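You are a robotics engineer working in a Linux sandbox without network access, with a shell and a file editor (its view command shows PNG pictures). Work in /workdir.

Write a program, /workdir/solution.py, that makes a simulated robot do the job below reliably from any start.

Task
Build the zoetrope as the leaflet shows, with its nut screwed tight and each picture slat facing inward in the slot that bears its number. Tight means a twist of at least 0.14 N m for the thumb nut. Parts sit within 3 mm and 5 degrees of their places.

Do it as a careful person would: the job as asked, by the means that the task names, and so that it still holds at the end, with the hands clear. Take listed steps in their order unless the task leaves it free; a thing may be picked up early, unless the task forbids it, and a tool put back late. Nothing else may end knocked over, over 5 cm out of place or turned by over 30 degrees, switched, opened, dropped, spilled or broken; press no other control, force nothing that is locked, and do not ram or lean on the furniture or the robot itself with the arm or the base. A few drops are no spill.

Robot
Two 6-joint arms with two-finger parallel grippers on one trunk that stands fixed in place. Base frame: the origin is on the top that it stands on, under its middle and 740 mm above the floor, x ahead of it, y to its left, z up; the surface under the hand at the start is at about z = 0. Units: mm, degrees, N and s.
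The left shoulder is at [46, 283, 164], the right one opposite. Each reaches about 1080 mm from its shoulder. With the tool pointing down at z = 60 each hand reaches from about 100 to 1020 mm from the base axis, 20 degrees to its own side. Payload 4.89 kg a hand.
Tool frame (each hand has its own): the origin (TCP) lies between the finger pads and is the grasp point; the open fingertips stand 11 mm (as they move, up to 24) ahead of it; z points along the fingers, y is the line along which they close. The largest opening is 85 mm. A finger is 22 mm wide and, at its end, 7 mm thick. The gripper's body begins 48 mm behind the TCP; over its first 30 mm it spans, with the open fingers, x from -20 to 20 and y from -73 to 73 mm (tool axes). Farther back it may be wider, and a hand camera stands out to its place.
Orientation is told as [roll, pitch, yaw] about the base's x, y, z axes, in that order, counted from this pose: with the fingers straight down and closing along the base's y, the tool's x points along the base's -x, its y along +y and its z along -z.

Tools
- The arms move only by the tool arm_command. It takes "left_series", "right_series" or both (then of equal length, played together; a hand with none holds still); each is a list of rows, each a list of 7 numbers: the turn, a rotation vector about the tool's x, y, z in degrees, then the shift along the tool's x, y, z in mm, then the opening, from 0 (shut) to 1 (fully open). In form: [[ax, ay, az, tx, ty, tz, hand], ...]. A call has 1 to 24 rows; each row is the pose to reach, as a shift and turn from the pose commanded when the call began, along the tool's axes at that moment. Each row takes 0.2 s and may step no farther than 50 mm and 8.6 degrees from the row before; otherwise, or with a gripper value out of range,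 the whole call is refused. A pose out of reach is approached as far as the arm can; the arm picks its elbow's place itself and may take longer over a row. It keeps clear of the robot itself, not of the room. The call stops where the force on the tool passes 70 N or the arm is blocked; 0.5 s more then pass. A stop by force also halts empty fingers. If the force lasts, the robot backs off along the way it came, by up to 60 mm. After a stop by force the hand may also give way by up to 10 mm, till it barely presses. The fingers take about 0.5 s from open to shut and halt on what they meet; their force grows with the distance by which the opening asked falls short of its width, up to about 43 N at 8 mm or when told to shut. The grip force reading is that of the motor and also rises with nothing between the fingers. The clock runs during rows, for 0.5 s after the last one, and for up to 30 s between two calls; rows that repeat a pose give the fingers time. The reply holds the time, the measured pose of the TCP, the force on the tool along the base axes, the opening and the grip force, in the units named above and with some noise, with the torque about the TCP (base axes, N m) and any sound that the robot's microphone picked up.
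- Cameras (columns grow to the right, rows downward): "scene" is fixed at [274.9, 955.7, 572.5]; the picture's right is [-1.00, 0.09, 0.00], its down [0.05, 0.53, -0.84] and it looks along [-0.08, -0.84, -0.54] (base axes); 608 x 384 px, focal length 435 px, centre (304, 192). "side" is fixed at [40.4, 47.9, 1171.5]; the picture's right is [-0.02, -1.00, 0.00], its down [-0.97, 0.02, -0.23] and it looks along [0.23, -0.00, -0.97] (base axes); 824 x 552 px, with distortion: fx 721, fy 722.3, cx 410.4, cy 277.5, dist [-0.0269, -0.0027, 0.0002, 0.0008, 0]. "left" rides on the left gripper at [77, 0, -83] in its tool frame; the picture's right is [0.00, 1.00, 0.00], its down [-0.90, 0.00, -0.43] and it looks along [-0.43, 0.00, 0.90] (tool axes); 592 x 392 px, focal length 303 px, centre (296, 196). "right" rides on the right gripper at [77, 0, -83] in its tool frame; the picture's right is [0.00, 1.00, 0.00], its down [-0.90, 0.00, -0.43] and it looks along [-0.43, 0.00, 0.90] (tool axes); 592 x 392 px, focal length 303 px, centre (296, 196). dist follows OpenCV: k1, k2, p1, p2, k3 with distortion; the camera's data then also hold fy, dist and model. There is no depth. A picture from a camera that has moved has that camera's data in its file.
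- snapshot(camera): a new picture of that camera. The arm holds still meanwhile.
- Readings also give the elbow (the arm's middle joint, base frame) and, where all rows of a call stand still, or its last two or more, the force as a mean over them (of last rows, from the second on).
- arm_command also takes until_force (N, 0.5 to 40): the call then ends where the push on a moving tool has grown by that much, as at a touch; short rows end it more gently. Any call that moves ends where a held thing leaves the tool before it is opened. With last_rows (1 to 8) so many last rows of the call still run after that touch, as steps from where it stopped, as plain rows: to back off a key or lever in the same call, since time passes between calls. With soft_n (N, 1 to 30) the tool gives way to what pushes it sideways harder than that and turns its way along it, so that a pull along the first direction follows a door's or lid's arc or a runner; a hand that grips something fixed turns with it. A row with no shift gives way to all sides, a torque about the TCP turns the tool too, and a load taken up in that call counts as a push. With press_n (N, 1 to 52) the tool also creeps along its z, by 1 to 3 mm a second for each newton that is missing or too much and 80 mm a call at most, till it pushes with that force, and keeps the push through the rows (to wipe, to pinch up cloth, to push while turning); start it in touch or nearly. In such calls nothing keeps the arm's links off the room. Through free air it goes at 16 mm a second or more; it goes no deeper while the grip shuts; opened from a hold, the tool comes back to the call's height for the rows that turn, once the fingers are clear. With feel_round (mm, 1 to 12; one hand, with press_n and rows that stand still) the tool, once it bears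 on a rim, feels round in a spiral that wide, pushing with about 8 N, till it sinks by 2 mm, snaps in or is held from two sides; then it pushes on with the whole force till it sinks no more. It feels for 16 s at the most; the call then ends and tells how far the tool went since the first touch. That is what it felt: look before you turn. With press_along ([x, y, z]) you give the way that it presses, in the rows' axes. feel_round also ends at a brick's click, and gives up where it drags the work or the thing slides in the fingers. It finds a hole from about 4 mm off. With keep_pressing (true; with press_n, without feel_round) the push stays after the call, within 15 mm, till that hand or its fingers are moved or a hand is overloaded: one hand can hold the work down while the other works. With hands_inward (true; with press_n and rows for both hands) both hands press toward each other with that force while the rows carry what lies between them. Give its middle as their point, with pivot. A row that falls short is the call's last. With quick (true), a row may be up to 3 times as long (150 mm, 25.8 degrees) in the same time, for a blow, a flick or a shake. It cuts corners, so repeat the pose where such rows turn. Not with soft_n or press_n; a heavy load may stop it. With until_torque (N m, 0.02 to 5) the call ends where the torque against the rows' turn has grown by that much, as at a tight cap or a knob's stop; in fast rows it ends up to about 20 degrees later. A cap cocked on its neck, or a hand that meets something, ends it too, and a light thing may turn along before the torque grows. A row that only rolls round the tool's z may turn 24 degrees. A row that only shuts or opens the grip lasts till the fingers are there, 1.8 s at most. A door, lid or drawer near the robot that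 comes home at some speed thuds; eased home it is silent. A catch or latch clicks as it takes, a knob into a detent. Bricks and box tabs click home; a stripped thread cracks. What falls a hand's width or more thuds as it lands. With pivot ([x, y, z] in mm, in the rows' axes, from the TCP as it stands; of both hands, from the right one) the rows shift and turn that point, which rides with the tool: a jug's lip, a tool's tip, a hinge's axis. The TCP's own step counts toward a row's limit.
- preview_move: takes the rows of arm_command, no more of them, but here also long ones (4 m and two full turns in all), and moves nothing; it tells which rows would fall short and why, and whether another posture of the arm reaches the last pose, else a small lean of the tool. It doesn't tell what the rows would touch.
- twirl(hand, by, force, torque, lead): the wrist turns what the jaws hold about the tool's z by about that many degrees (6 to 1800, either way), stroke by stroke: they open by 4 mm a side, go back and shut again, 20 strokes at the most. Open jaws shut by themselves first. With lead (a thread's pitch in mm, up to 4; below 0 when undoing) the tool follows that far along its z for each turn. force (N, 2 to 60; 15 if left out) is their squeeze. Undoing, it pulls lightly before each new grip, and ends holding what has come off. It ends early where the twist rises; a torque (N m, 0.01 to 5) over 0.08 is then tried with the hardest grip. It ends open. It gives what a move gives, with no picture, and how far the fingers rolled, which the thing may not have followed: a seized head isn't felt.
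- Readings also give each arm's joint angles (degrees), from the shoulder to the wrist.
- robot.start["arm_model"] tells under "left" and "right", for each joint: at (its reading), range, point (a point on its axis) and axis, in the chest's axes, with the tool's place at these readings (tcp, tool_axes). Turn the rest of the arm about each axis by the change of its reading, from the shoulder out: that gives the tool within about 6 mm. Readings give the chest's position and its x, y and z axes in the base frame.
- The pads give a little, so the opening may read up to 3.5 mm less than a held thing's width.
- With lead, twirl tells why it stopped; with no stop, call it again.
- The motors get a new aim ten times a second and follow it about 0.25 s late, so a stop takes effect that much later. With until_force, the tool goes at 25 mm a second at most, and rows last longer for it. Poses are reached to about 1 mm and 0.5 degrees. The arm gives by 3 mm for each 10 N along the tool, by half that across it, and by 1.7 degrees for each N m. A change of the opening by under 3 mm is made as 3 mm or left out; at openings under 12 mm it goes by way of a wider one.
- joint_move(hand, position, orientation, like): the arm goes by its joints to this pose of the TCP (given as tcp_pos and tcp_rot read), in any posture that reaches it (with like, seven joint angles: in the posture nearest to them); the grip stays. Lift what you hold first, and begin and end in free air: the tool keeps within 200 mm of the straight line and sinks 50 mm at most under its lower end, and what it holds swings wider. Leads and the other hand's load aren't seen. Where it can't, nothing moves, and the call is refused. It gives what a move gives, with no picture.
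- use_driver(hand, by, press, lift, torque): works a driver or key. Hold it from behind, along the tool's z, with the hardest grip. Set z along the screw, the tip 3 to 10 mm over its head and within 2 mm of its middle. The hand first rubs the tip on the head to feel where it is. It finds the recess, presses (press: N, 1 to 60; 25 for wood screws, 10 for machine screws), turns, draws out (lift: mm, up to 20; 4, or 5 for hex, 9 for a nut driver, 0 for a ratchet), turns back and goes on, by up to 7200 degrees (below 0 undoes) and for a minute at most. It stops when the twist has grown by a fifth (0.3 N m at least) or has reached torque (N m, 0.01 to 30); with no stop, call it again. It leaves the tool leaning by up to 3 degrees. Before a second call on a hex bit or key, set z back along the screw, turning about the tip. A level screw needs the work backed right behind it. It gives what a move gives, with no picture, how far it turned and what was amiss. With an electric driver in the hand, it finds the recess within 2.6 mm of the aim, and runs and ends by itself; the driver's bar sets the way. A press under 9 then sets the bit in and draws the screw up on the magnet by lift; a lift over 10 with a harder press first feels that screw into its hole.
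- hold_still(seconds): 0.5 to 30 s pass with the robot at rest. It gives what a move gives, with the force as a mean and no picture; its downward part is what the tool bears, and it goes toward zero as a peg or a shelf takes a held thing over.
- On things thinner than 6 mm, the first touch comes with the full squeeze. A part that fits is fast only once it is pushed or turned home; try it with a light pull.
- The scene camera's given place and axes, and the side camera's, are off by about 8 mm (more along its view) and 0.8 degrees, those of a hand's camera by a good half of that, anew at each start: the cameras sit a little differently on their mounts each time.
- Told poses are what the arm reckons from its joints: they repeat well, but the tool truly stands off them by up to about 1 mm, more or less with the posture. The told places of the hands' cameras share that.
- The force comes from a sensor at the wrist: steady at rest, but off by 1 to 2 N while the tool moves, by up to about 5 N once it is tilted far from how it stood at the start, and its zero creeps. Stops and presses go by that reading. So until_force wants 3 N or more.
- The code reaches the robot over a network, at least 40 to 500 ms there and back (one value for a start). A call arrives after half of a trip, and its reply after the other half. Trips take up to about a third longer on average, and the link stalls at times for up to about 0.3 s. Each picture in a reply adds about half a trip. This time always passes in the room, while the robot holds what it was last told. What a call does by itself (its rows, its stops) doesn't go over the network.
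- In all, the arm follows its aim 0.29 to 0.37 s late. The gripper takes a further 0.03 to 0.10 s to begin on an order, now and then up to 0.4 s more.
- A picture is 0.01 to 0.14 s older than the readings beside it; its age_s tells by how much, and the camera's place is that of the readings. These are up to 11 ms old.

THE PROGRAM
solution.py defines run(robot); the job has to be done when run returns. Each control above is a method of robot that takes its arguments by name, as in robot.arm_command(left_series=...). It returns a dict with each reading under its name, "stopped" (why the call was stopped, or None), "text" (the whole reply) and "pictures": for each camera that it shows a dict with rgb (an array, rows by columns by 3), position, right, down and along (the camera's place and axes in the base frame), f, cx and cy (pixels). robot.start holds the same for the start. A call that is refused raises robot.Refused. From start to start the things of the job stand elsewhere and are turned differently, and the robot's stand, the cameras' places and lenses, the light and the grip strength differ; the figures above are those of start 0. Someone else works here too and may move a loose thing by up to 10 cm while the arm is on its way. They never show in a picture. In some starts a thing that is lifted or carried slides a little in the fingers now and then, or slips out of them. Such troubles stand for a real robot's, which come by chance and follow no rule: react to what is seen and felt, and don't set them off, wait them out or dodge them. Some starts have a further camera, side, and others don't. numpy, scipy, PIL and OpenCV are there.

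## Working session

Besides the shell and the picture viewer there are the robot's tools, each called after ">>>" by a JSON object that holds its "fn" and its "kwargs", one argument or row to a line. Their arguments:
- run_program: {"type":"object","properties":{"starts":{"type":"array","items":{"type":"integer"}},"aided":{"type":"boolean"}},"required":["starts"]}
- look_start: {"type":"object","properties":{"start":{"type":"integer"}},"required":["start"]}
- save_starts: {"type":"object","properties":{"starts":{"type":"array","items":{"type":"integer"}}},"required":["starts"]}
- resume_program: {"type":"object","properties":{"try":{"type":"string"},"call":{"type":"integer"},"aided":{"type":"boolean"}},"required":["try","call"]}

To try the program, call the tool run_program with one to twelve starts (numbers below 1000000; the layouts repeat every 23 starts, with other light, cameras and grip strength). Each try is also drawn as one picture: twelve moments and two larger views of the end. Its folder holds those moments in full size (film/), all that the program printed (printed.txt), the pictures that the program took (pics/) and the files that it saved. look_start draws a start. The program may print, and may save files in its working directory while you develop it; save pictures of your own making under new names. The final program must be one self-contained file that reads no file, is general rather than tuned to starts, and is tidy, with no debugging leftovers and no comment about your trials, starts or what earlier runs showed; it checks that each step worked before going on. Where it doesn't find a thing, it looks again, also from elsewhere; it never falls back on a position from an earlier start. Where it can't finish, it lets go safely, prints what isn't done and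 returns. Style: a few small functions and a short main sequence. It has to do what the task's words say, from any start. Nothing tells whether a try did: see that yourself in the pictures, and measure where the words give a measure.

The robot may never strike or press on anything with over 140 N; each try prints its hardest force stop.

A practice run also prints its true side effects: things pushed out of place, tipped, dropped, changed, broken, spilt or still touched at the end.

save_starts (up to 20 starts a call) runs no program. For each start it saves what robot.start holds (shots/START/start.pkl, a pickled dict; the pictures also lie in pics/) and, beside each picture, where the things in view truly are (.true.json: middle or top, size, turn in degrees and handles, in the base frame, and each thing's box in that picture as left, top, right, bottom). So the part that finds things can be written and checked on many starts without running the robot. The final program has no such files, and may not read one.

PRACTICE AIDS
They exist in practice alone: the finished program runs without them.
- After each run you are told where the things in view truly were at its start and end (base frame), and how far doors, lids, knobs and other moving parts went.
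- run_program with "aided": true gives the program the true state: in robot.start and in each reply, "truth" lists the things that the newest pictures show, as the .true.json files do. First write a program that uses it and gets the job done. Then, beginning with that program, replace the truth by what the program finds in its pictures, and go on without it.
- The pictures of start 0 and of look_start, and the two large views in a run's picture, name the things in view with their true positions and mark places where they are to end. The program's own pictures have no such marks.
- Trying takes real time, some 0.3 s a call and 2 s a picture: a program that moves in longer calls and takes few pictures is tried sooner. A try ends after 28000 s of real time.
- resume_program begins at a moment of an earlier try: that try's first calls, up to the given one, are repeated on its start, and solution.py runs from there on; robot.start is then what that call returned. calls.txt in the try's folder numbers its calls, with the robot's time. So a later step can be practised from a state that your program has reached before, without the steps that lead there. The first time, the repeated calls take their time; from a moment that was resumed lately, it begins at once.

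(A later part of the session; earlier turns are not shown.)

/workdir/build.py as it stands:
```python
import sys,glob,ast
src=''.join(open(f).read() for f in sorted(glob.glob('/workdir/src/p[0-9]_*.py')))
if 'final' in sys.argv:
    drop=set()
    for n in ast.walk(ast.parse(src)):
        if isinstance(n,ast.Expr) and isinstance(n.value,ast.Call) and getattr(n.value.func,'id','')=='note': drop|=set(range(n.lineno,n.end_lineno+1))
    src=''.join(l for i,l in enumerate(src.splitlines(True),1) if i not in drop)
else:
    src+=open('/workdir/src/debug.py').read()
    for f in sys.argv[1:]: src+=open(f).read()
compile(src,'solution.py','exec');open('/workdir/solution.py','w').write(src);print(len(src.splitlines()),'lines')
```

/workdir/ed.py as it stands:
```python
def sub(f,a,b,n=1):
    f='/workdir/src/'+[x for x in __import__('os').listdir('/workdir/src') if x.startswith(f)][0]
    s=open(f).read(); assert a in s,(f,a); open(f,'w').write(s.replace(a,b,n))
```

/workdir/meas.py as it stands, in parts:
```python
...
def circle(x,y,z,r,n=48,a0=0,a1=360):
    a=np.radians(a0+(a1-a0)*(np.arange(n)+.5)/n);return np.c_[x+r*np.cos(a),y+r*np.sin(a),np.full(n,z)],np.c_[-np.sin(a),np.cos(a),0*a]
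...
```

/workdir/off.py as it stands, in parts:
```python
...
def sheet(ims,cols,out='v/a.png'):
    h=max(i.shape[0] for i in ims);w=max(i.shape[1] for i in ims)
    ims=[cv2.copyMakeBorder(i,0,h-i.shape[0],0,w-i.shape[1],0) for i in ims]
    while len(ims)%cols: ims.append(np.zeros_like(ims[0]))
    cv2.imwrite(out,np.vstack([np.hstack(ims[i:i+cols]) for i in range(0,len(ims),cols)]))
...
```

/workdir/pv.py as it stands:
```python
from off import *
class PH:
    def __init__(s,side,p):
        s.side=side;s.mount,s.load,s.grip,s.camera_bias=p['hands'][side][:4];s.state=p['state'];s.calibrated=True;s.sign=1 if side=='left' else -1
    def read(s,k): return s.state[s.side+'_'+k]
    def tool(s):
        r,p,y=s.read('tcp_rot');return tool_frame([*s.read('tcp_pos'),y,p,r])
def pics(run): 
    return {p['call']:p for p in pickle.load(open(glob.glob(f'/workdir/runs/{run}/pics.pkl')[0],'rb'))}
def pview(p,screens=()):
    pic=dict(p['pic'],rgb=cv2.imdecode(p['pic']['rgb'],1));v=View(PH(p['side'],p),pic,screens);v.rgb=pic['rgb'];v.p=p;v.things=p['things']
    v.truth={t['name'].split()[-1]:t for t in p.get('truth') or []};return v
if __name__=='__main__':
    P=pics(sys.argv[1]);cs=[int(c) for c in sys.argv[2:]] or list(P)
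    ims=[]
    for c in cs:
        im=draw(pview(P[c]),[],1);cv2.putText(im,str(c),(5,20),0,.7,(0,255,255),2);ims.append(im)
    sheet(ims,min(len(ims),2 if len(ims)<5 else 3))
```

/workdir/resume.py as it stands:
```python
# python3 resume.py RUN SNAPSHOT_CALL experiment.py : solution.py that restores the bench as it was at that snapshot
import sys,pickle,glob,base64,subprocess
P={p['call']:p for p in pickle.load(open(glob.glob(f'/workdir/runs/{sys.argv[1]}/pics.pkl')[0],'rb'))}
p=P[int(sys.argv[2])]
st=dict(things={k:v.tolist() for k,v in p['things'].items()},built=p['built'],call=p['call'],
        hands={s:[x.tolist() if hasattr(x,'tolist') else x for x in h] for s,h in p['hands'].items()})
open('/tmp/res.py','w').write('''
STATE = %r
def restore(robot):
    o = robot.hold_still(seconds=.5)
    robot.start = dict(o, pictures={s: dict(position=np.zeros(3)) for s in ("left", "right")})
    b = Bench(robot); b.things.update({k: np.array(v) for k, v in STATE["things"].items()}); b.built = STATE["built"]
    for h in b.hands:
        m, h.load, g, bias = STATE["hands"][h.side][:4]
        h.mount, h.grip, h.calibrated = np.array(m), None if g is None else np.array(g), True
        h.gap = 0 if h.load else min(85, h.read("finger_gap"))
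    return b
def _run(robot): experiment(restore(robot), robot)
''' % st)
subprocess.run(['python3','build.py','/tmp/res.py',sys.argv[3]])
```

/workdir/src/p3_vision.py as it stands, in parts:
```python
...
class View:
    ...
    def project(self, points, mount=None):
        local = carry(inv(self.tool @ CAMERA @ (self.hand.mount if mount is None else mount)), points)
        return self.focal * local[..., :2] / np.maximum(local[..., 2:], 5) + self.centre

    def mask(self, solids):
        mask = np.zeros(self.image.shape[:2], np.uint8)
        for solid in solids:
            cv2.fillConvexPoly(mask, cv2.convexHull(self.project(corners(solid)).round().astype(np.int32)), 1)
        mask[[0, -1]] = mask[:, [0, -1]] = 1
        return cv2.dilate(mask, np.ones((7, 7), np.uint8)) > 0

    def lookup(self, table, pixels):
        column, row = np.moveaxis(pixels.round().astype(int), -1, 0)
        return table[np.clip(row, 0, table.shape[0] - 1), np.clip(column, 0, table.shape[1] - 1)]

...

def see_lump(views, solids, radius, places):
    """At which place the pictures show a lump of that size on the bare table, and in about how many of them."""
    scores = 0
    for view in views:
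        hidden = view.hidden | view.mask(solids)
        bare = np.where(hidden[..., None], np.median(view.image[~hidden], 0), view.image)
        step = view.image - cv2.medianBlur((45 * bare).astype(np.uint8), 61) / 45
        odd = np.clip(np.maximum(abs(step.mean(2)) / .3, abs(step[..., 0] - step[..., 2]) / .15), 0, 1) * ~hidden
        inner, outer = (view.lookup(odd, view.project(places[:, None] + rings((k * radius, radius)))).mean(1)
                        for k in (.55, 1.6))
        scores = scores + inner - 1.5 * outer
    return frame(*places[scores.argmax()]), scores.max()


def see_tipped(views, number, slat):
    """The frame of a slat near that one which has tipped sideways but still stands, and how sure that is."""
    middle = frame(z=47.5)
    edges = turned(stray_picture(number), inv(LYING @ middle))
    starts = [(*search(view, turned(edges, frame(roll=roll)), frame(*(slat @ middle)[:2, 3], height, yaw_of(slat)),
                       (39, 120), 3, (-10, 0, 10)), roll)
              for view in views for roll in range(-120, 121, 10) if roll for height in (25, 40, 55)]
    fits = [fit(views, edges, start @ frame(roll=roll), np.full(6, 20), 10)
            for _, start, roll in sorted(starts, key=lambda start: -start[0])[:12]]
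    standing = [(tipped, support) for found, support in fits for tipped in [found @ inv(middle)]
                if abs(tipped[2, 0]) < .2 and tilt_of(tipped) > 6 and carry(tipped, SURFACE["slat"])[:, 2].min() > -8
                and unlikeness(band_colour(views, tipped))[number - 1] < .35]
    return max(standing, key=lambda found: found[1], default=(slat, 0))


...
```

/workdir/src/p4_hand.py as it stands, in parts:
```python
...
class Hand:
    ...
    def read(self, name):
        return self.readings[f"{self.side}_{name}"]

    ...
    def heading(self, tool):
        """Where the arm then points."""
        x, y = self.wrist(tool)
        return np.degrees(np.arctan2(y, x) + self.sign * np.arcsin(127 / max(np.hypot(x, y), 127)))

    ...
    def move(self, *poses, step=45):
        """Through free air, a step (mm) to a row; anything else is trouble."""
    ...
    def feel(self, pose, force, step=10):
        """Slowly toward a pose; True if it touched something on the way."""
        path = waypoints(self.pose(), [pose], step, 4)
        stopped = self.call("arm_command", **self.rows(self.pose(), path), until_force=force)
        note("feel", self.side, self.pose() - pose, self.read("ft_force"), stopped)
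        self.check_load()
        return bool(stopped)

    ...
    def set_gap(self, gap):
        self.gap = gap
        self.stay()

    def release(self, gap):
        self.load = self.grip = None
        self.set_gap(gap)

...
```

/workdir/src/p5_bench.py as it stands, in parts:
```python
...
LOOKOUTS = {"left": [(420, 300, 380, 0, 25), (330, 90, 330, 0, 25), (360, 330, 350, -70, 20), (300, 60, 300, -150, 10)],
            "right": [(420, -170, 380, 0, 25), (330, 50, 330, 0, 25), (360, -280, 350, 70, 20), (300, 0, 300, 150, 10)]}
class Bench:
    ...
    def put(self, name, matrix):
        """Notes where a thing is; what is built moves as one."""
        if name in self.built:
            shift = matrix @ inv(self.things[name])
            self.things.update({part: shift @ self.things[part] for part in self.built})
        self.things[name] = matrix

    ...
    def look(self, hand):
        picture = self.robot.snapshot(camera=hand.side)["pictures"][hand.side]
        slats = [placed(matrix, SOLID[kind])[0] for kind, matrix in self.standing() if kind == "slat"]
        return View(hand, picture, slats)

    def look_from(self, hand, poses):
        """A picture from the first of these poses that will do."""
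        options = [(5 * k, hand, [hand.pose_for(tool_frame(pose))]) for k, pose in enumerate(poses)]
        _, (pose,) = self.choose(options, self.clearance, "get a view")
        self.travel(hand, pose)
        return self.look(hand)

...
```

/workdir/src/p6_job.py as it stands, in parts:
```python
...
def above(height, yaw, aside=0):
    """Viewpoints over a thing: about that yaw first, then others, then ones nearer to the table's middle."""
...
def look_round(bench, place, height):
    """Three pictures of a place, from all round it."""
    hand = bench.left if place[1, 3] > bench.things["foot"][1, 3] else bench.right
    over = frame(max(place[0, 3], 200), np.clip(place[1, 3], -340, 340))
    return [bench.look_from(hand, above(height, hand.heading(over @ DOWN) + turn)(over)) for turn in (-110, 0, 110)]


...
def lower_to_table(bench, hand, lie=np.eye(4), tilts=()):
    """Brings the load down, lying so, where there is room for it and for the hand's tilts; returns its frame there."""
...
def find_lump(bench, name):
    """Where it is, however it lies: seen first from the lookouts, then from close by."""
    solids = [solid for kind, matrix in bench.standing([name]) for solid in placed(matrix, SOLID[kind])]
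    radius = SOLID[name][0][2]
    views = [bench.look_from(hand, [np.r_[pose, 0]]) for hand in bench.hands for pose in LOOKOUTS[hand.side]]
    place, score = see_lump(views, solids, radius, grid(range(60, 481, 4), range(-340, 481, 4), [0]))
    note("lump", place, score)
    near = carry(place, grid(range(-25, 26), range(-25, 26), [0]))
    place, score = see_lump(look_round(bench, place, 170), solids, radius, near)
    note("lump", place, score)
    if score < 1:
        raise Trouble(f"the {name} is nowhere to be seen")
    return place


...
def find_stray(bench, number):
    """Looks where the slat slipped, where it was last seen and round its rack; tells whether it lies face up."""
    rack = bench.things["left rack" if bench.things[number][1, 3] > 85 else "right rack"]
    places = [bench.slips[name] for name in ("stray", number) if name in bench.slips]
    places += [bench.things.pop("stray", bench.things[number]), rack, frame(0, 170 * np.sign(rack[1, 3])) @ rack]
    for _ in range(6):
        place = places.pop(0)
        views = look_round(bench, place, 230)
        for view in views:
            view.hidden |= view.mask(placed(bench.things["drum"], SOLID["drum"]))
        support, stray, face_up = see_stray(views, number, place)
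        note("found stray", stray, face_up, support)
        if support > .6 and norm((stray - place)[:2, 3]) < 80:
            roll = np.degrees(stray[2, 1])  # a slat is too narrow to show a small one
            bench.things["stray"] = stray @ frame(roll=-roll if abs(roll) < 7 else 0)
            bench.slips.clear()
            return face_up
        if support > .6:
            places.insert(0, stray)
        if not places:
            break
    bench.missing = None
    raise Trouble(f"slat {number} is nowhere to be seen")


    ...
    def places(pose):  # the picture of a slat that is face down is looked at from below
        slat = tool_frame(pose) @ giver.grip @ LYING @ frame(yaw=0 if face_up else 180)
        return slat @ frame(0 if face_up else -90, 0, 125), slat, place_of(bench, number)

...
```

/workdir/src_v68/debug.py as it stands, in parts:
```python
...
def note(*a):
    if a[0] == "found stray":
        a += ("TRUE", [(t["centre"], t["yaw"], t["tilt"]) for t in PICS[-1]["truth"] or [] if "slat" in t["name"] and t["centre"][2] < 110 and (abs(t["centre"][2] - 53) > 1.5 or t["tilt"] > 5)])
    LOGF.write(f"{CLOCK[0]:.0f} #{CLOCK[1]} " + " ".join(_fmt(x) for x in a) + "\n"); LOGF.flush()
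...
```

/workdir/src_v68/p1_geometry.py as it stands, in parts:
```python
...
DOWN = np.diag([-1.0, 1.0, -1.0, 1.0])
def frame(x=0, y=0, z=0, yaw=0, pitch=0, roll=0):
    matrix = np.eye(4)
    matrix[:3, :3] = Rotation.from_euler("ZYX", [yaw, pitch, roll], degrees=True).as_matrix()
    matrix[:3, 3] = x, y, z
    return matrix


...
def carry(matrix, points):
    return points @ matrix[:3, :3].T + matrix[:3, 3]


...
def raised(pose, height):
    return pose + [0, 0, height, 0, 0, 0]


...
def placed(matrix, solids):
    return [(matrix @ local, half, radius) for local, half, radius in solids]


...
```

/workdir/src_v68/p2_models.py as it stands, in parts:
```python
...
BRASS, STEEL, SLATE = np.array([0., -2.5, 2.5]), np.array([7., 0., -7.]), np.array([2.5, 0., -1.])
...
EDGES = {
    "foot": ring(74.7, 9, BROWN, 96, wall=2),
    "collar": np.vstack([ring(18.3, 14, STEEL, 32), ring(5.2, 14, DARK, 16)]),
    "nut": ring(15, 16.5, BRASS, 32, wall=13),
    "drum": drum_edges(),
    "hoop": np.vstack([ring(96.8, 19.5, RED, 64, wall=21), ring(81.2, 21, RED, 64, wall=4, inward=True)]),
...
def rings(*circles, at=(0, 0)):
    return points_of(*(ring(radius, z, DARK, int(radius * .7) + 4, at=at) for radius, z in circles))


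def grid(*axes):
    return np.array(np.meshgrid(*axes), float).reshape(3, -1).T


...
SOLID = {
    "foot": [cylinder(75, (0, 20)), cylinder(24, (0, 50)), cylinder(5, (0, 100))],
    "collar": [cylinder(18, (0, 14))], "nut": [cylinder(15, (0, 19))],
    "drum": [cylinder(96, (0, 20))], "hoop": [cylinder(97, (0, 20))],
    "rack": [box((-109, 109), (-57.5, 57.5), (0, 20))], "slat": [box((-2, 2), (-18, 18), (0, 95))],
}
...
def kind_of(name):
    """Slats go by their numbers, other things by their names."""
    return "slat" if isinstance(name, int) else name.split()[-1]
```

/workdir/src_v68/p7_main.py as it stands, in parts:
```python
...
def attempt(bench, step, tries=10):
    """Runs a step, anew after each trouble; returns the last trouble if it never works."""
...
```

```bash
cd /workdir; grep -v "head pan\|get a view" runs/070_start285/log.txt | cut -c1-190
```

```text
118 #2 feel left [-0.40 0.00 0.20 0.00 0.00 0.00] [-0.20 -0.30 -1.00] None
124 #8 spot collar left <[471.0 254.1 0.00 0.00 0.00 0.00]> 0.52
129 #15 spot collar right <[93.0 -365.1 0.00 0.00 0.00 0.00]> 0.55
136 #23 spot collar left <[468.0 242.0 0.00 0.00 0.00 0.00]> 0.68
145 #32 spot collar right <[333.0 -68.7 0.00 0.00 0.00 0.00]> 0.44
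155 #41 spot collar left <[99.0 57.0 0.00 0.00 0.00 0.00]> 0.52
165 #50 spot collar right <[-54.0 -218.1 0.00 0.00 0.00 0.00]> 0.56
177 #59 spot collar left <[489.0 93.3 0.00 0.00 0.00 0.00]> 0.56
191 #68 spot collar right <[474.0 322.1 0.00 0.00 0.00 0.00]> 0.51
239 #120 lump <[116.0 68.0 0.00 0.00 0.00 0.00]> 3.63
263 #139 lump <[109.0 67.0 0.00 0.00 0.00 0.00]> 2.21
263 #141 chose take the collar left [109.0 67.0 24.5 -90.0 0.00 0.00] cost 29.8 room 2.69
274 #146 feel left [0.00 -0.20 -0.40 0.00 0.00 0.20] [-0.30 -0.40 0.20] None
274 #146 before closing [109.0 66.8 24.1 -90.0 0.00 0.20] [-0.30 -0.40 0.20]
276 #147 closed collar 14.0 34.4 [-0.10 -0.30 0.30]
276 #148 pic closed
278 #150 pic lifted
278 #152 chose put it down left [176.2 119.9 21.8 -90.0 0.00 38.0] cost 21.7 room 11.6
287 #157 feel left [-0.04 -0.40 4.59 -0.20 -0.20 -0.10] [0.90 -0.40 1.00] stopped in row 3 (left hand): the force on the tool changed by as much as was asked; the commanded pose now lies on 
291 #162 chose take the collar left [191.1 120.0 24.5 -45.0 0.00 0.00] cost 0.10 room 22.1
299 #169 measure collar left <[163.4 114.1 0.00 0.00 0.00 0.00]> support 0.94 moved 28.3
301 #174 measure collar left <[163.4 114.0 0.00 0.00 0.00 0.00]> support 0.69 moved 0.10
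301 #176 chose take the collar left [163.4 114.0 24.5 -45.0 0.00 0.00] cost 0.21 room 33.8
304 #181 measure collar left <[163.6 113.9 0.00 0.00 0.00 0.00]> support 0.71 moved 0.22
308 #185 feel left [-0.26 -0.50 0.20 -0.10 -0.10 0.00] [0.00 -0.10 0.30] None
308 #185 before closing [163.3 113.4 24.7 -45.1 -0.10 0.00] [0.00 -0.10 0.30]
310 #186 closed collar 36.0 33.2 [-0.10 -0.50 0.50]
310 #187 pic closed
312 #188 reply arm_command [stopped in row 2 (left hand): the held thing left the tool; the commanded pose is now the measured one]
312 #190 TROUBLE Trouble('the collar slipped out of the fingers') [0 0]
315 #191 feel left [0.00 0.50 0.00 -0.10 0.00 0.00] [-0.10 -0.30 -0.60] None
320 #197 spot collar left <[165.0 116.9 0.00 0.00 0.00 0.00]> 0.89
320 #199 chose take the collar left [165.0 116.9 24.5 -45.0 0.00 0.00] cost 0.17 room 32.9
327 #205 measure collar left <[163.2 115.4 0.00 0.00 0.00 0.00]> support 0.67 moved 2.33
333 #210 feel left [0.70 -0.33 -0.50 0.20 0.10 -0.10] [0.00 -0.30 0.40] None
333 #210 before closing [163.9 115.1 24.0 -44.8 0.10 -0.10] [0.00 -0.30 0.40]
334 #211 closed collar 35.5 33.8 [0.40 -0.60 -0.20]
334 #212 pic closed
336 #214 pic lifted
336 #216 chose put it down left [200.0 135.4 21.2 -90.0 48.0 0.00] cost 33.5 room 6.71
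346 #220 feel left [0.50 0.57 7.42 0.10 -0.30 -0.10] [-0.90 0.40 -0.70] stopped in row 3 (left hand): the force on the tool changed by as much as was asked; the commanded pose now lies on th
350 #225 chose take the collar left [200.0 153.4 24.5 -90.0 0.00 0.00] cost 11.3 room 9.39
355 #231 measure collar left <[202.7 154.4 0.00 0.00 0.00 0.00]> support 0.83 moved 2.91
361 #236 feel left [0.07 -0.70 -0.20 0.00 -0.30 -0.10] [-0.20 0.10 -0.20] None
361 #236 before closing [202.8 153.7 24.3 -90.0 -0.30 -0.10] [-0.20 0.10 -0.20]
362 #237 closed collar 34.8 34.0 [-0.10 -0.40 0.00]
362 #238 pic closed
364 #240 pic lifted
364 #242 chose put the collar on left [306.3 36.1 74.4 -90.0 0.00 0.00] cost 2.44 room 74.2
369 #247 measure foot left <[304.8 36.9 0.00 0.00 0.00 0.00]> support 0.72 moved 1.50
374 #249 feel left [0.17 0.56 0.90 -0.00 0.00 -0.10] [2.90 0.40 -0.20] None
374 #249 lower collar [0 0] short 0.90
375 #250 feel left [0.00 -0.20 3.00 0.00 0.00 -0.10] [0.40 0.20 0.90] stopped in row 1 (left hand): the force on the tool changed by as much as was asked; the commanded pose now lies on the 
375 #251 measure foot left <[304.9 36.7 0.00 0.00 0.00 0.00]> support 0.68 moved 0.14
378 #254 END cpu 11.9
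```

```bash
cd /workdir; export OMP_NUM_THREADS=1; grep -A3 "closed nut" runs/068_start276/log.txt | cut -c1-100; cat > exp4.py <<'EOF'
def stand_on_rim(bench, hand, yaw):
    place = lower_to_table(bench, hand, tilts=(50, -40))
    pose = partial(tilted, hand, frame(*place[:3, 3], hand.pose()[3]))
    hand.release(36)
    hand.move(pose(14.5, 0), pose(14.5, 50), pose(10.5, 50))
    hand.set_gap(0)
    hand.move(pose(24, 50), pose(24, 0), pose(24, 0) + [0, 0, 0, yaw, 0, 0], pose(24, -40) + [0, 0, 0, yaw, 0, 0])
    hand.feel(pose(14, -40) + [0, 0, 0, yaw, 0, 0], 4, step=2)
    hand.release(44)
    hand.move(raised(hand.pose(), 50))
    bench.look(hand)
    bench.put("nut", place); bench.slips["nut"] = place
def experiment(bench, robot):
    for yaw in (0, 40, -55, 85):
        note("==== STAGE", yaw)
        stand_on_rim(bench, bench.right, yaw)
        print(attempt(bench, hold_nut, 4))
        bench.look(bench.right); note("pic final")
EOF
```

```text
145 #152 closed nut 29.6 29.2 [0.10 0.20 0.40]
145 #153 pic closed
146 #155 pic lifted
152 #161 chose get a view left [294.5 30.0 150.0 -0.00 0.00 0.00] cost 0 room 36.5
```

```bash
cd /workdir; export OMP_NUM_THREADS=1; python3 resume.py 068_start276 155 exp4.py
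```

```text
1728 lines
```

>>> {"fn": "resume_program", "kwargs": {
  "try": "068_start276",
  "call": 155,
  "aided": true
}}

```text
start 276: the program ran to its end; ended at 770 s after 570 calls; force stops 0; side effects: none; picture: runs/071_start276/film.png
truly, at the start (base frame, mm): zoetrope foot middle [294.0, 30.0, 50.0], turned -105.0 degrees; steel collar middle [145.0, 112.0, 7.0], turned -75.0 degrees; slotted drum middle [313.0, 429.0, 13.0], turned -96.0 degrees; picture slat middle [265.0, -96.0, 53.0], turned -90.0 degrees; picture slat middle [170.0, 216.0, 53.0], turned -90.0 degrees; picture slat middle [360.0, 216.0, 53.0], turned -90.0 degrees; picture slat middle [170.0, -96.0, 53.0], turned -90.0 degrees; picture slat middle [265.0, 216.0, 53.0], turned -90.0 degrees; picture slat middle [360.0, -96.0, 53.0], turned -90.0 degrees; picture slat middle [170.0, 280.0, 53.0], turned -90.0 degrees; picture slat middle [265.0, -160.0, 53.0], turned -90.0 degrees; picture slat middle [360.0, -160.0, 53.0], turned -90.0 degrees; picture slat middle [265.0, 280.0, 53.0], turned -90.0 degrees; picture slat middle [170.0, -160.0, 53.0], turned -90.0 degrees; picture slat middle [360.0, 280.0, 53.0], turned -90.0 degrees; red hoop middle [286.0, -341.0, 10.0], turned -62.0 degrees
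truly, at the end (base frame, mm): zoetrope foot middle [294.0, 30.0, 50.0], turned -105.0 degrees; steel collar middle [295.0, 30.0, 57.0], turned -75.0 degrees; slotted drum middle [313.0, 429.0, 13.0], turned -96.0 degrees; picture slat middle [265.0, -96.0, 53.0], turned -90.0 degrees; picture slat middle [170.0, 216.0, 53.0], turned -90.0 degrees; picture slat middle [360.0, 216.0, 53.0], turned -90.0 degrees; picture slat middle [170.0, -96.0, 53.0], turned -90.0 degrees; picture slat middle [265.0, 216.0, 53.0], turned -90.0 degrees; picture slat middle [360.0, -96.0, 53.0], turned -90.0 degrees; picture slat middle [170.0, 280.0, 53.0], turned -90.0 degrees; picture slat middle [265.0, -160.0, 53.0], turned -90.0 degrees; picture slat middle [360.0, -160.0, 53.0], turned -90.0 degrees; picture slat middle [265.0, 280.0, 53.0], turned -90.0 degrees; picture slat middle [170.0, -160.0, 53.0], turned -90.0 degrees; picture slat middle [360.0, 280.0, 53.0], turned -90.0 degrees; red hoop middle [286.0, -341.0, 10.0], turned -62.0 degrees
there is no way to take the nut
Traceback (most recent call last):
  File "solution.py", line 1693, in run
    try: _run(Spy(robot))
         ~~~~^^^^^^^^^^^^
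  File "solution.py", line 1710, in _run
    def _run(robot): experiment(restore(robot), robot)
                     ~~~~~~~~~~^^^^^^^^^^^^^^^^^^^^^^^
  File "solution.py", line 1726, in experiment
    stand_on_rim(bench, bench.right, yaw)
    ~~~~~~~~~~~~^^^^^^^^^^^^^^^^^^^^^^^^^
  File "solution.py", line 1712, in stand_on_rim
    place = lower_to_table(bench, hand, tilts=(50, -40))
  File "solution.py", line 1063, in lower_to_table
    yaw = yaw_of(hand.tool() @ hand.grip) - hand.pose()[3]
                 ~~~~~~~~~~~~^~~~~~~~~~~
ValueError: matmul: Input operand 1 does not have enough dimensions (has 0, gufunc core with signature (n?,k),(k,m?)->(n?,m?) requires 1)
```

```bash
cd /workdir; grep -v "head pan\|get a view\|before closing\|pic closed\|pic lifted" runs/071_start276/log.txt | cut -c1-150
```

```text
148 #1 ==== STAGE 0
148 #2 preview right hand would fall short: row 6, 7 (row 6: the arm would meet the robot's body; short by 5.0 mm and 15.0 degrees; no clear posture r
148 #2 unreachable right [[440.1 -350.0 24.8 0.00 0.00 0.00] [456.3 -350.0 23.7 -0.00 50.0 0.00] [426.3 -350.0 26.3 0.00 -40.0 0.00]]
148 #3 preview right hand would fall short: row 6, 7 (row 6: the arm would meet the robot's body; short by 5.0 mm and 16.0 degrees; no clear posture r
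148 #3 unreachable right [[440.1 -370.0 24.8 0.00 0.00 0.00] [456.3 -370.0 23.7 0.00 50.0 0.00] [426.3 -370.0 26.3 0.00 -40.0 0.00]]
148 #5 chose put it down right [440.0 -430.1 24.8 -90.0 0.00 0.00] cost 37.3 room 12.8
170 #10 feel right [0.50 -0.16 0.20 0.30 -0.10 0.30] [0.30 0.80 0.20] None
182 #15 feel right [-0.63 -0.35 0.23 0.00 -0.10 0.20] [-0.70 0.90 0.20] None
193 #24 spot nut right <[432.0 -435.5 0.00 0.00 0.00 0.00]> 0.75
199 #32 spot nut left <[536.0 -69.0 0.00 0.00 0.00 0.00]> 0.25
206 #40 spot nut right <[268.0 -232.3 0.00 0.00 0.00 0.00]> 0.33
215 #49 spot nut left <[268.0 -230.5 0.00 0.00 0.00 0.00]> 0.29
225 #58 spot nut right <[432.0 -429.6 0.00 0.00 0.00 0.00]> 0.57
235 #67 spot nut left <[540.0 145.4 0.00 0.00 0.00 0.00]> 0.17
246 #76 spot nut right <[328.0 -266.3 0.00 0.00 0.00 0.00]> 0.33
260 #85 spot nut left <[352.0 -252.2 0.00 0.00 0.00 0.00]> 0.39
308 #136 lump <[340.0 -52.0 0.00 0.00 0.00 0.00]> 2.80
328 #153 lump <[318.0 -58.0 0.00 0.00 0.00 0.00]> 1.65
328 #155 TROUBLE Trouble('there is no way to take the nut') [0 0]
333 #156 feel right [-0.20 0.10 0.70 -0.10 0.00 0.00] [-0.30 0.50 -0.50] None
342 #163 spot nut right <[432.0 -432.9 0.00 0.00 0.00 0.00]> 0.73
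349 #172 spot nut left <[528.0 -72.7 0.00 0.00 0.00 0.00]> 0.24
356 #180 spot nut right <[300.0 -256.7 0.00 0.00 0.00 0.00]> 0.27
366 #189 spot nut left <[268.0 -231.0 0.00 0.00 0.00 0.00]> 0.33
375 #198 spot nut right <[432.0 -429.7 0.00 0.00 0.00 0.00]> 0.54
385 #207 spot nut left <[-44.0 196.8 0.00 0.00 0.00 0.00]> 0.18
397 #216 spot nut right <[332.0 -270.2 0.00 0.00 0.00 0.00]> 0.30
410 #225 spot nut left <[352.0 -247.1 0.00 0.00 0.00 0.00]> 0.32
456 #275 lump <[332.0 -52.0 0.00 0.00 0.00 0.00]> 2.77
476 #292 lump <[315.0 -56.0 0.00 0.00 0.00 0.00]> 1.72
476 #294 TROUBLE Trouble('there is no way to take the nut') [0 0]
481 #295 feel right [-0.30 0.20 0.10 -0.10 0.00 0.00] [0.30 0.50 -0.70] None
489 #302 spot nut right <[432.0 -432.9 0.00 0.00 0.00 0.00]> 0.74
495 #310 spot nut left <[528.0 -73.0 0.00 0.00 0.00 0.00]> 0.24
502 #318 spot nut right <[252.0 -236.5 0.00 0.00 0.00 0.00]> 0.28
511 #327 spot nut left <[276.0 513.3 0.00 0.00 0.00 0.00]> 0.31
520 #336 spot nut right <[432.0 -429.5 0.00 0.00 0.00 0.00]> 0.57
530 #345 spot nut left <[540.0 144.3 0.00 0.00 0.00 0.00]> 0.18
542 #354 spot nut right <[324.0 -265.9 0.00 0.00 0.00 0.00]> 0.30
556 #363 spot nut left <[352.0 -251.8 0.00 0.00 0.00 0.00]> 0.39
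601 #413 lump <[340.0 -52.0 0.00 0.00 0.00 0.00]> 2.68
621 #430 lump <[321.0 -58.0 0.00 0.00 0.00 0.00]> 1.65
621 #432 TROUBLE Trouble('there is no way to take the nut') [0 0]
626 #433 feel right [-0.20 -0.70 0.20 -0.10 0.00 0.00] [0.50 0.50 -0.40] None
635 #440 spot nut right <[432.0 -431.7 0.00 0.00 0.00 0.00]> 0.75
639 #447 spot nut left <[536.0 -68.9 0.00 0.00 0.00 0.00]> 0.23
646 #455 spot nut right <[268.0 -233.5 0.00 0.00 0.00 0.00]> 0.27
656 #464 spot nut left <[280.0 -230.6 0.00 0.00 0.00 0.00]> 0.35
665 #473 spot nut right <[432.0 -429.8 0.00 0.00 0.00 0.00]> 0.61
675 #482 spot nut left <[-36.0 201.3 0.00 0.00 0.00 0.00]> 0.16
687 #491 spot nut right <[328.0 -266.5 0.00 0.00 0.00 0.00]> 0.32
700 #500 spot nut left <[352.0 -251.6 0.00 0.00 0.00 0.00]> 0.40
746 #550 lump <[340.0 -52.0 0.00 0.00 0.00 0.00]> 2.78
766 #567 lump <[315.0 -57.0 0.00 0.00 0.00 0.00]> 1.60
766 #569 TROUBLE Trouble('there is no way to take the nut') [0 0]
766 #570 pic final
766 #570 ==== STAGE 40
766 #570 END cpu 30.2
```

```bash
cd /workdir; export OMP_NUM_THREADS=1; python3 build.py >/dev/null; cat > rim4.py <<'EOF'
from pv import *
def oddmap(view,solids,dark):
    hidden = view.hidden | view.mask(solids)
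    bare = np.where(hidden[..., None], np.median(view.image[~hidden], 0), view.image)
    step = view.image - cv2.medianBlur((45 * bare).astype(np.uint8), 61) / 45
    m=step.mean(2)
    return np.clip(np.maximum.reduce([m/.25,-m/dark, abs(step[..., 0] - step[..., 2]) / .2]), 0, 1),hidden
def lump(views, solids, radius, places,dark,hid,zk):
    scores = 0
    for view in views:
        odd,hidden=oddmap(view,solids,dark)
        inner=view.lookup(odd*~hidden, view.project(places[:, None] + rings((.55 * radius, zk*radius)))).mean(1)
        outer=view.lookup(np.where(hidden,hid,odd), view.project(places[:, None] + rings((1.6 * radius, zk*radius)))).mean(1)
        scores = scores + inner*(1 - outer)**2
    return scores
def load(run,name,cs):
    P=pics(run);ks=[k for k in P if cs[0]<=k<=cs[1]];V=[pview(P[k]) for k in ks]
    return V,[s for n,m in V[0].things.items() if n!=name for s in placed(m,SOLID[kind_of(n)])],ks
if __name__=='__main__':
  far=grid(range(60,481,4),range(-480,561,4),[0])
  sets=[(load('070_start285','collar',(70,120)),18,far,(109,60)),(load('070_start285','collar',(121,139)),18,grid(range(85,135),range(35,85),[0]),(109,60)),
     (load('071_start276','nut',(87,136)),15,far,(435,-430)),(load('071_start276','nut',(137,153)),15,grid(range(315,365),range(-77,-27),[0]),(0,0))]
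  for dark,hid,zk in [(.3,.5,1),(.6,.5,1),(1,.5,1),(.6,.5,1.3),(1,.5,1.3),(1,.7,1)]:
    print(dark,hid,zk)
    for (V,S,ks),r,pl,true in sets:
      s=lump(V,S,r,pl,dark,hid,zk);o=[]
      for k in range(3):
        b=s.argmax();o.append(f'{pl[b][:2]} {s[b]:.2f}');s[norm(pl-pl[b],axis=1)<30]=0
      print('  ',len(ks),o)
  V,S,ks=sets[1][0];V2,S2,_=sets[3][0];V3,S3,_=sets[2][0]
  ims=[]
  for v,s in [(v,S) for v in V]+[(v,S2) for v in V2]+[(v,S3) for v in V3[4:7]]:
    o,h=oddmap(v,s,.6);im=np.dstack([o*255]*3).astype(np.uint8);im[h]//=2;im[h,2]+=90;ims.append(im)
  sheet(ims,3)
EOF
python3 rim4.py
```

```text
0.3 0.5 1
   8 ['[116.  68.] 3.24', '[472. 104.] 1.55', '[460. 184.] 1.35']
   3 ['[113.  68.] 1.84', '[128.  42.] 0.31', '[86. 54.] 0.24']
   8 ['[ 388. -104.] 1.43', '[388. 272.] 1.31', '[ 376. -276.] 1.24']
   3 ['[318. -58.] 0.55', '[359. -57.] 0.46', '[347. -29.] 0.32']
0.6 0.5 1
   8 ['[116.  68.] 2.50', '[476. 108.] 1.76', '[464. 252.] 1.40']
   3 ['[107.  67.] 1.55', '[132.  50.] 0.28', '[134.  81.] 0.23']
   8 ['[ 432. -428.] 1.40', '[ 96. 384.] 1.39', '[60. 20.] 1.16']
   3 ['[315. -57.] 0.38', '[359. -57.] 0.32', '[343. -31.] 0.20']
1 0.5 1
   8 ['[104.  64.] 2.32', '[476. 108.] 1.82', '[464. 252.] 1.54']
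   3 ['[106.  67.] 1.39', '[134.  55.] 0.23', '[91. 41.] 0.14']
   8 ['[ 432. -428.] 1.58', '[ 96. 380.] 1.27', '[100.  56.] 1.10']
   3 ['[359. -57.] 0.28', '[325. -53.] 0.27', '[348. -28.] 0.12']
0.6 0.5 1.3
   8 ['[116.  64.] 2.40', '[476. 112.] 1.78', '[464. 248.] 1.37']
   3 ['[106.  68.] 1.47', '[134.  57.] 0.34', '[86. 35.] 0.16']
   8 ['[100. 380.] 1.47', '[ 432. -424.] 1.44', '[60. 24.] 1.13']
   3 ['[322. -58.] 0.36', '[357. -58.] 0.31', '[359. -28.] 0.25']
1 0.5 1.3
   8 ['[104.  64.] 2.36', '[476. 112.] 1.92', '[464. 248.] 1.49']
   3 ['[106.  68.] 1.33', '[134.  57.] 0.25', '[86. 35.] 0.14']
   8 ['[ 432. -428.] 1.56', '[100. 380.] 1.29', '[340. 140.] 1.09']
   3 ['[360. -58.] 0.27', '[324. -58.] 0.26', '[364. -28.] 0.20']
1 0.7 1
   8 ['[104.  64.] 2.24', '[476. 108.] 1.78', '[472. 180.] 1.40']
   3 ['[106.  67.] 1.34', '[134.  55.] 0.22', '[91. 41.] 0.14']
   8 ['[ 432. -428.] 1.58', '[ 96. 380.] 1.23', '[340. 140.] 1.05']
   3 ['[359. -57.] 0.23', '[328. -53.] 0.16', '[348. -28.] 0.09']
```

View /workdir/v/a.png

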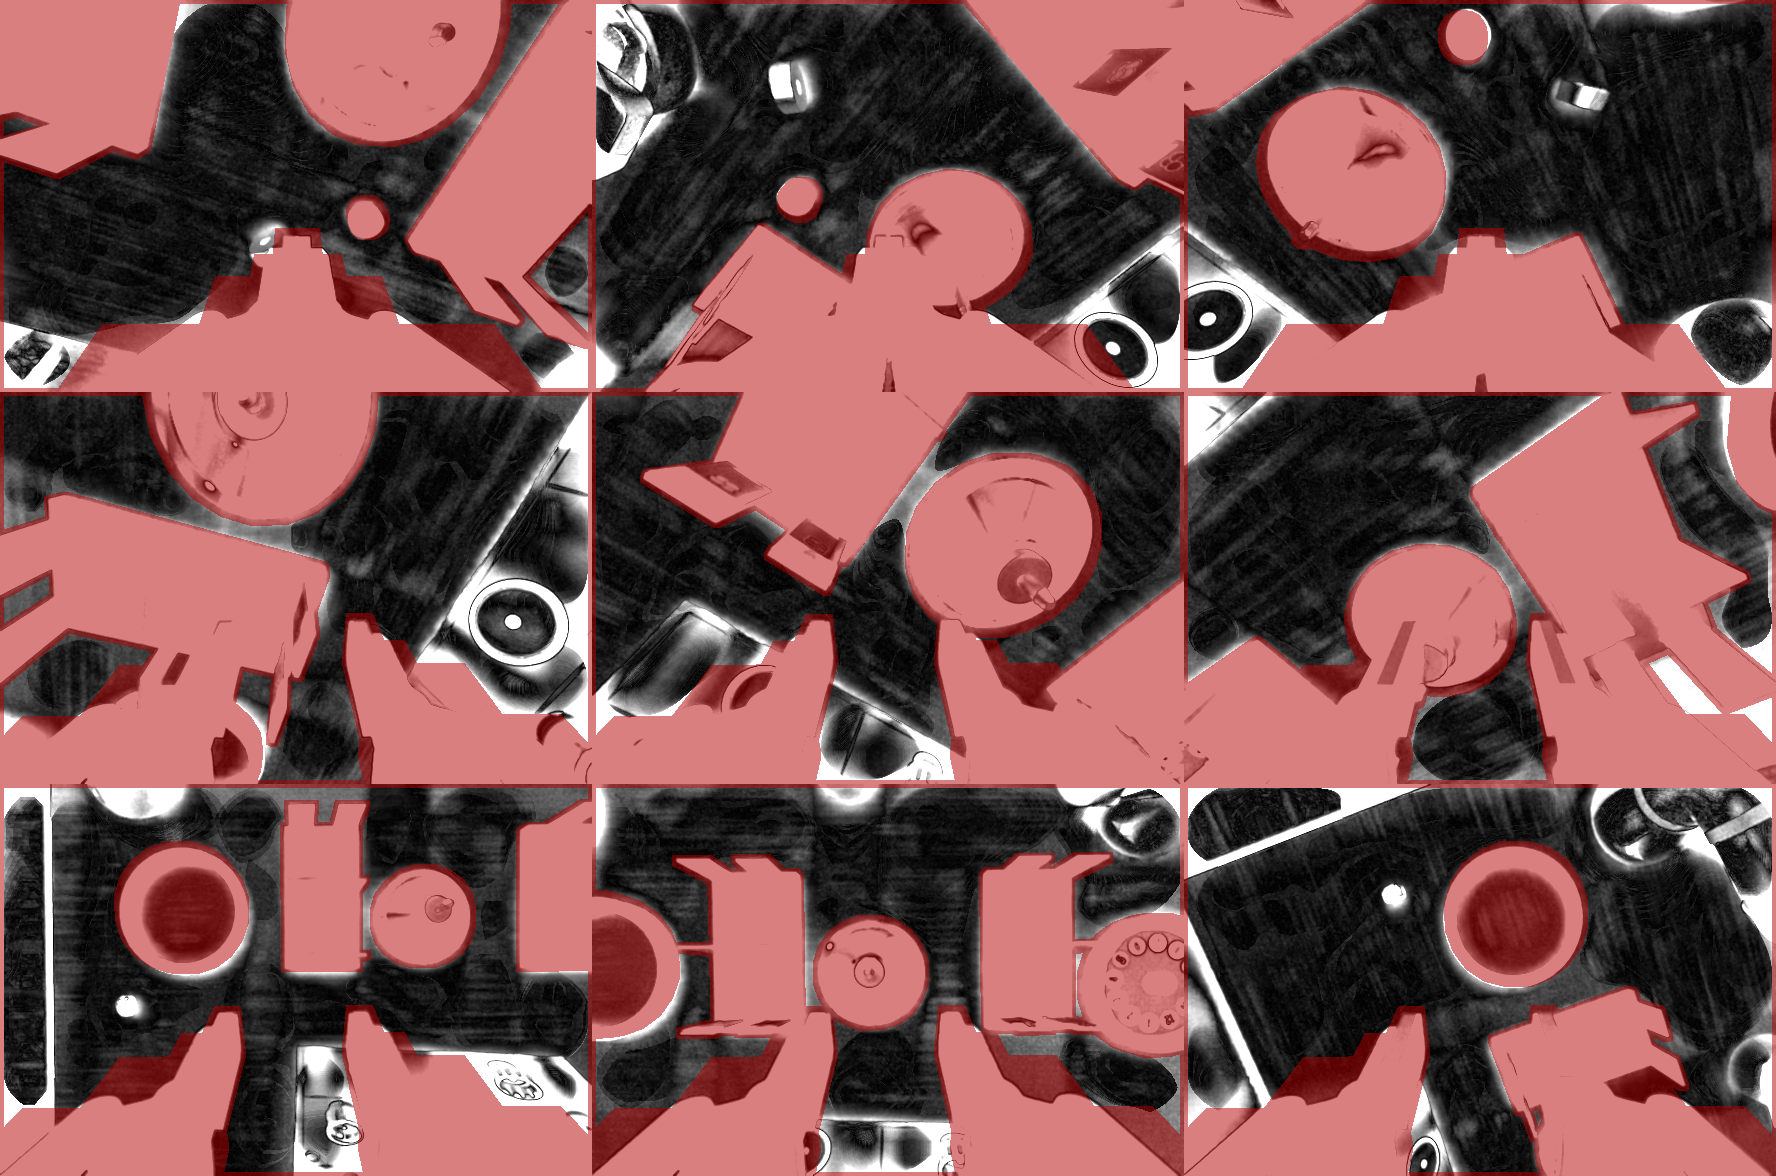

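```bash
cd /workdir; export OMP_NUM_THREADS=1; cat > rim5.py <<'EOF'
from rim4 import *
def oddmap(view,solids,tint,k):
    hidden = view.hidden | view.mask(solids)
    bare = np.where(hidden[..., None], np.median(view.image[~hidden], 0), view.image)
    step = cv2.medianBlur((45 * bare).astype(np.uint8), 61) / 45 - view.image
    return np.clip(k*step@tint, 0, 1),hidden
def lump(views, solids, radius, places,tint,k,hid,zk):
    scores = 0
    for view in views:
        odd,hidden=oddmap(view,solids,tint,k)
        inner=view.lookup(odd*~hidden, view.project(places[:, None] + rings((.55 * radius, zk*radius)))).mean(1)
        outer=view.lookup(np.where(hidden,hid,odd), view.project(places[:, None] + rings((1.6 * radius, zk*radius)))).mean(1)
        scores = scores + inner*(1 - outer)**3
    return scores
far=grid(range(60,481,4),range(-480,561,4),[0])
sets=[(load('070_start285','collar',(70,120)),18,far,STEEL),(load('070_start285','collar',(121,139)),18,grid(range(85,135),range(35,85),[0]),STEEL),
     (load('071_start276','nut',(87,136)),15,far,BRASS),(load('071_start276','nut',(137,153)),15,grid(range(315,365),range(-77,-27),[0]),BRASS)]
for k,hid,zk in [(1,.5,1),(1,.5,1.4),(1.5,.5,1.4),(1,.3,1.4)]:
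    print(k,hid,zk)
    for (V,S,ks),r,pl,tint in sets:
      s=lump(V,S,r,pl,tint,k,hid,zk);o=[]
      for _ in range(3):
        b=s.argmax();o.append(f'{pl[b][:2]} {s[b]:.2f}');s[norm(pl-pl[b],axis=1)<30]=0
      print('  ',len(ks),o)
V,S,ks=sets[1][0];V0,S0,_=sets[0][0]
ims=[]
for v,s in [(v,S) for v in V]+[(v,S0) for v in V0[1:4]]:
    o,h=oddmap(v,s,STEEL,1);im=np.dstack([o*255]*3).astype(np.uint8);im[h]//=2;im[h,2]+=90
    px=v.project(np.array([[109,60,18.]]))[0];cv2.circle(im,tuple(px.round().astype(int)),2,(0,255,0),-1);ims.append(im)
for v in V:
    im=v.rgb[...,::-1].copy();px=v.project(np.array([[109,60,18.]]))[0];cv2.circle(im,tuple(px.round().astype(int)),2,(0,255,0),-1);ims.append(im)
sheet(ims,3)
EOF
python3 rim5.py
```

```text
1 0.5 1
   8 ['[100.  64.] 2.75', '[480. 112.] 1.98', '[464. 252.] 1.57']
   3 ['[101.  63.] 1.27', '[124.  83.] 0.11', '[134.  45.] 0.06']
   8 ['[ 436. -432.] 1.89', '[ 80. 332.] 0.24', '[416. 344.] 0.23']
   3 ['[364. -39.] 0.03', '[335. -47.] 0.00', '[361. -69.] 0.00']
1 0.5 1.4
   8 ['[104.  64.] 2.80', '[476. 108.] 1.95', '[460. 244.] 1.56']
   3 ['[104.  63.] 1.14', '[130.  83.] 0.09', '[122.  36.] 0.07']
   8 ['[ 436. -428.] 1.79', '[408. 280.] 0.24', '[ 84. 328.] 0.23']
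   3 ['[364. -36.] 0.03', '[330. -42.] 0.00', '[362. -69.] 0.00']
1.5 0.5 1.4
   8 ['[104.  64.] 2.96', '[476. 108.] 1.78', '[468. 180.] 1.49']
   3 ['[102.  64.] 1.28', '[130.  83.] 0.13', '[122.  36.] 0.10']
   8 ['[ 432. -428.] 1.86', '[ 84. 328.] 0.34', '[408. 280.] 0.33']
   3 ['[364. -37.] 0.04', '[330. -42.] 0.01', '[362. -69.] 0.00']
1 0.3 1.4
   8 ['[104.  64.] 2.91', '[476. 108.] 2.04', '[460. 244.] 1.90']
   3 ['[102.  64.] 1.17', '[125.  84.] 0.10', '[122.  36.] 0.07']
   8 ['[ 436. -428.] 1.79', '[388. 284.] 0.30', '[392. 252.] 0.26']
   3 ['[364. -36.] 0.03', '[331. -54.] 0.01', '[362. -69.] 0.00']
```

View /workdir/v/a.png

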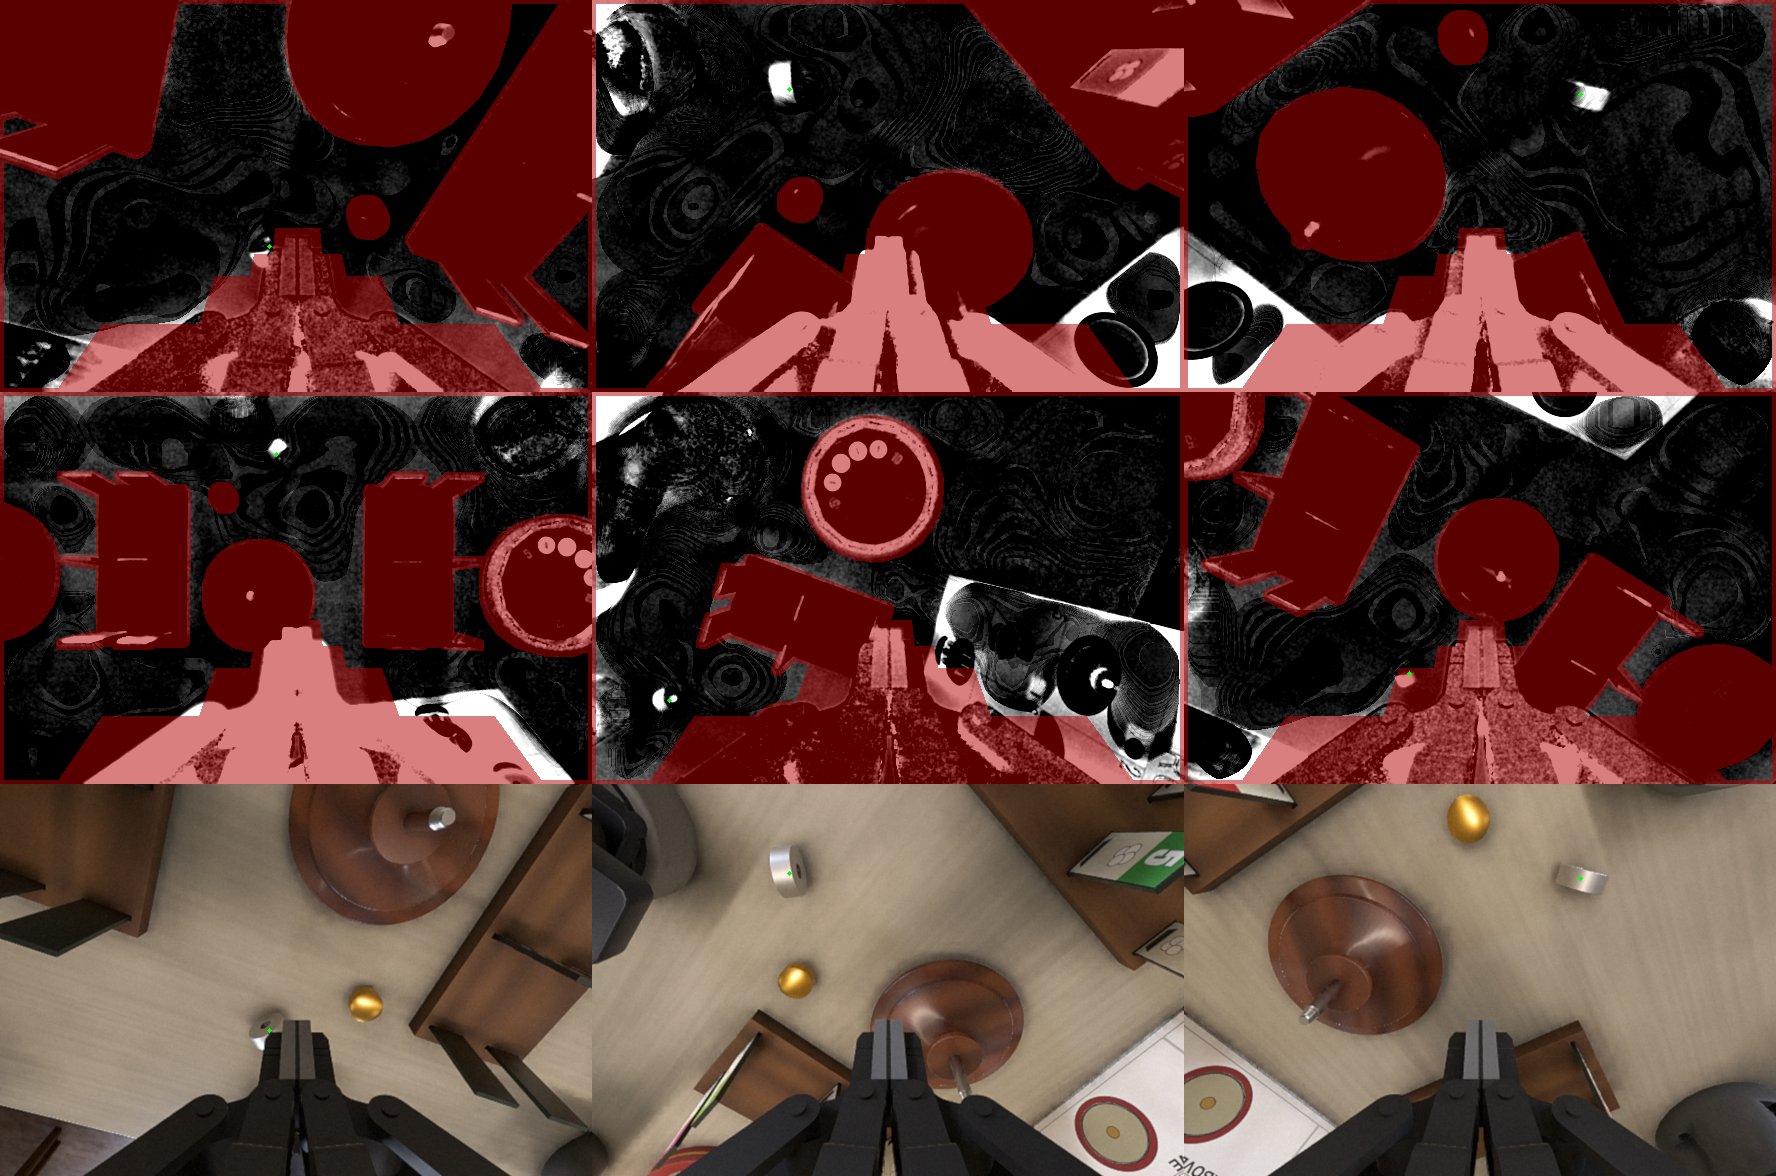

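```bash
cd /workdir; export OMP_NUM_THREADS=1; cat > e2.py <<'EOF'
from ed import sub
import re
f='/workdir/src/p3_vision.py';s=open(f).read()
a=s.index('def see_lump(');b=s.index('def see_tipped(')
s=s[:a]+'''def see_lump(views, name, solids, places):
    """At which place the pictures show a patch of that part's size and tint, and in about how many of them."""
    radius, tint, scores = SOLID[name][0][2], EDGES[name][0, 9:12], 0
    for view in views:
        hidden = view.hidden | view.mask(solids)
        bare = np.where(hidden[..., None], np.median(view.image[~hidden], 0), view.image)
        table = cv2.medianBlur((45 * bare).astype(np.uint8), 61) / 45
        tinted = np.clip((table - view.image) @ tint, 0, 1)
        inner, outer = (view.lookup(np.where(hidden, unseen, tinted),
                                    view.project(places[:, None] + rings((size * radius, 1.4 * radius)))).mean(1)
                        for size, unseen in ((.55, 0), (1.6, .5)))
        scores = scores + inner * (1 - outer) ** 3
    return frame(*places[scores.argmax()]), scores.max()


'''+s[b:]
open(f,'w').write(s)
sub('p6','''    radius = SOLID[name][0][2]
    views = [bench.look_from(hand, [np.r_[pose, 0]]) for hand in bench.hands for pose in LOOKOUTS[hand.side]]
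    place, score = see_lump(views, solids, radius, grid(range(60, 481, 4), range(-340, 481, 4), [0]))
    note("lump", place, score)
    near = carry(place, grid(range(-25, 26), range(-25, 26), [0]))
    place, score = see_lump(look_round(bench, place, 170), solids, radius, near)
    note("lump", place, score)
    if score < 1:
''','''    views = [bench.look_from(hand, [np.r_[pose, 0]]) for hand in bench.hands for pose in LOOKOUTS[hand.side]]
    place, score = see_lump(views, name, solids, grid(range(40, 451, 4), range(-500, 561, 4), [0]))
    note("lump", place, score)
    near = carry(place, grid(range(-25, 26), range(-25, 26), [0]))
    place, score = see_lump(look_round(bench, place, 150), name, solids, near)
    note("lump", place, score)
    if score < .6:
''')
sub('p6','''    over = frame(max(place[0, 3], 200), np.clip(place[1, 3], -340, 340))
    return [bench.look_from(hand, above(height, hand.heading(over @ DOWN) + turn)(over)) for turn in (-110, 0, 110)]
''','''    return [bench.look_from(hand, above(height, hand.heading(place @ DOWN) + turn)(place)) for turn in (-110, 0, 110)]
''')
sub('p6','''        views = look_round(bench, place, 230)
''','''        views = look_round(bench, frame(max(place[0, 3], 200), np.clip(place[1, 3], -340, 340)), 230)
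''')
EOF
python3 e2.py; python3 resume.py 068_start276 155 exp4.py
```

```text
1727 lines
```

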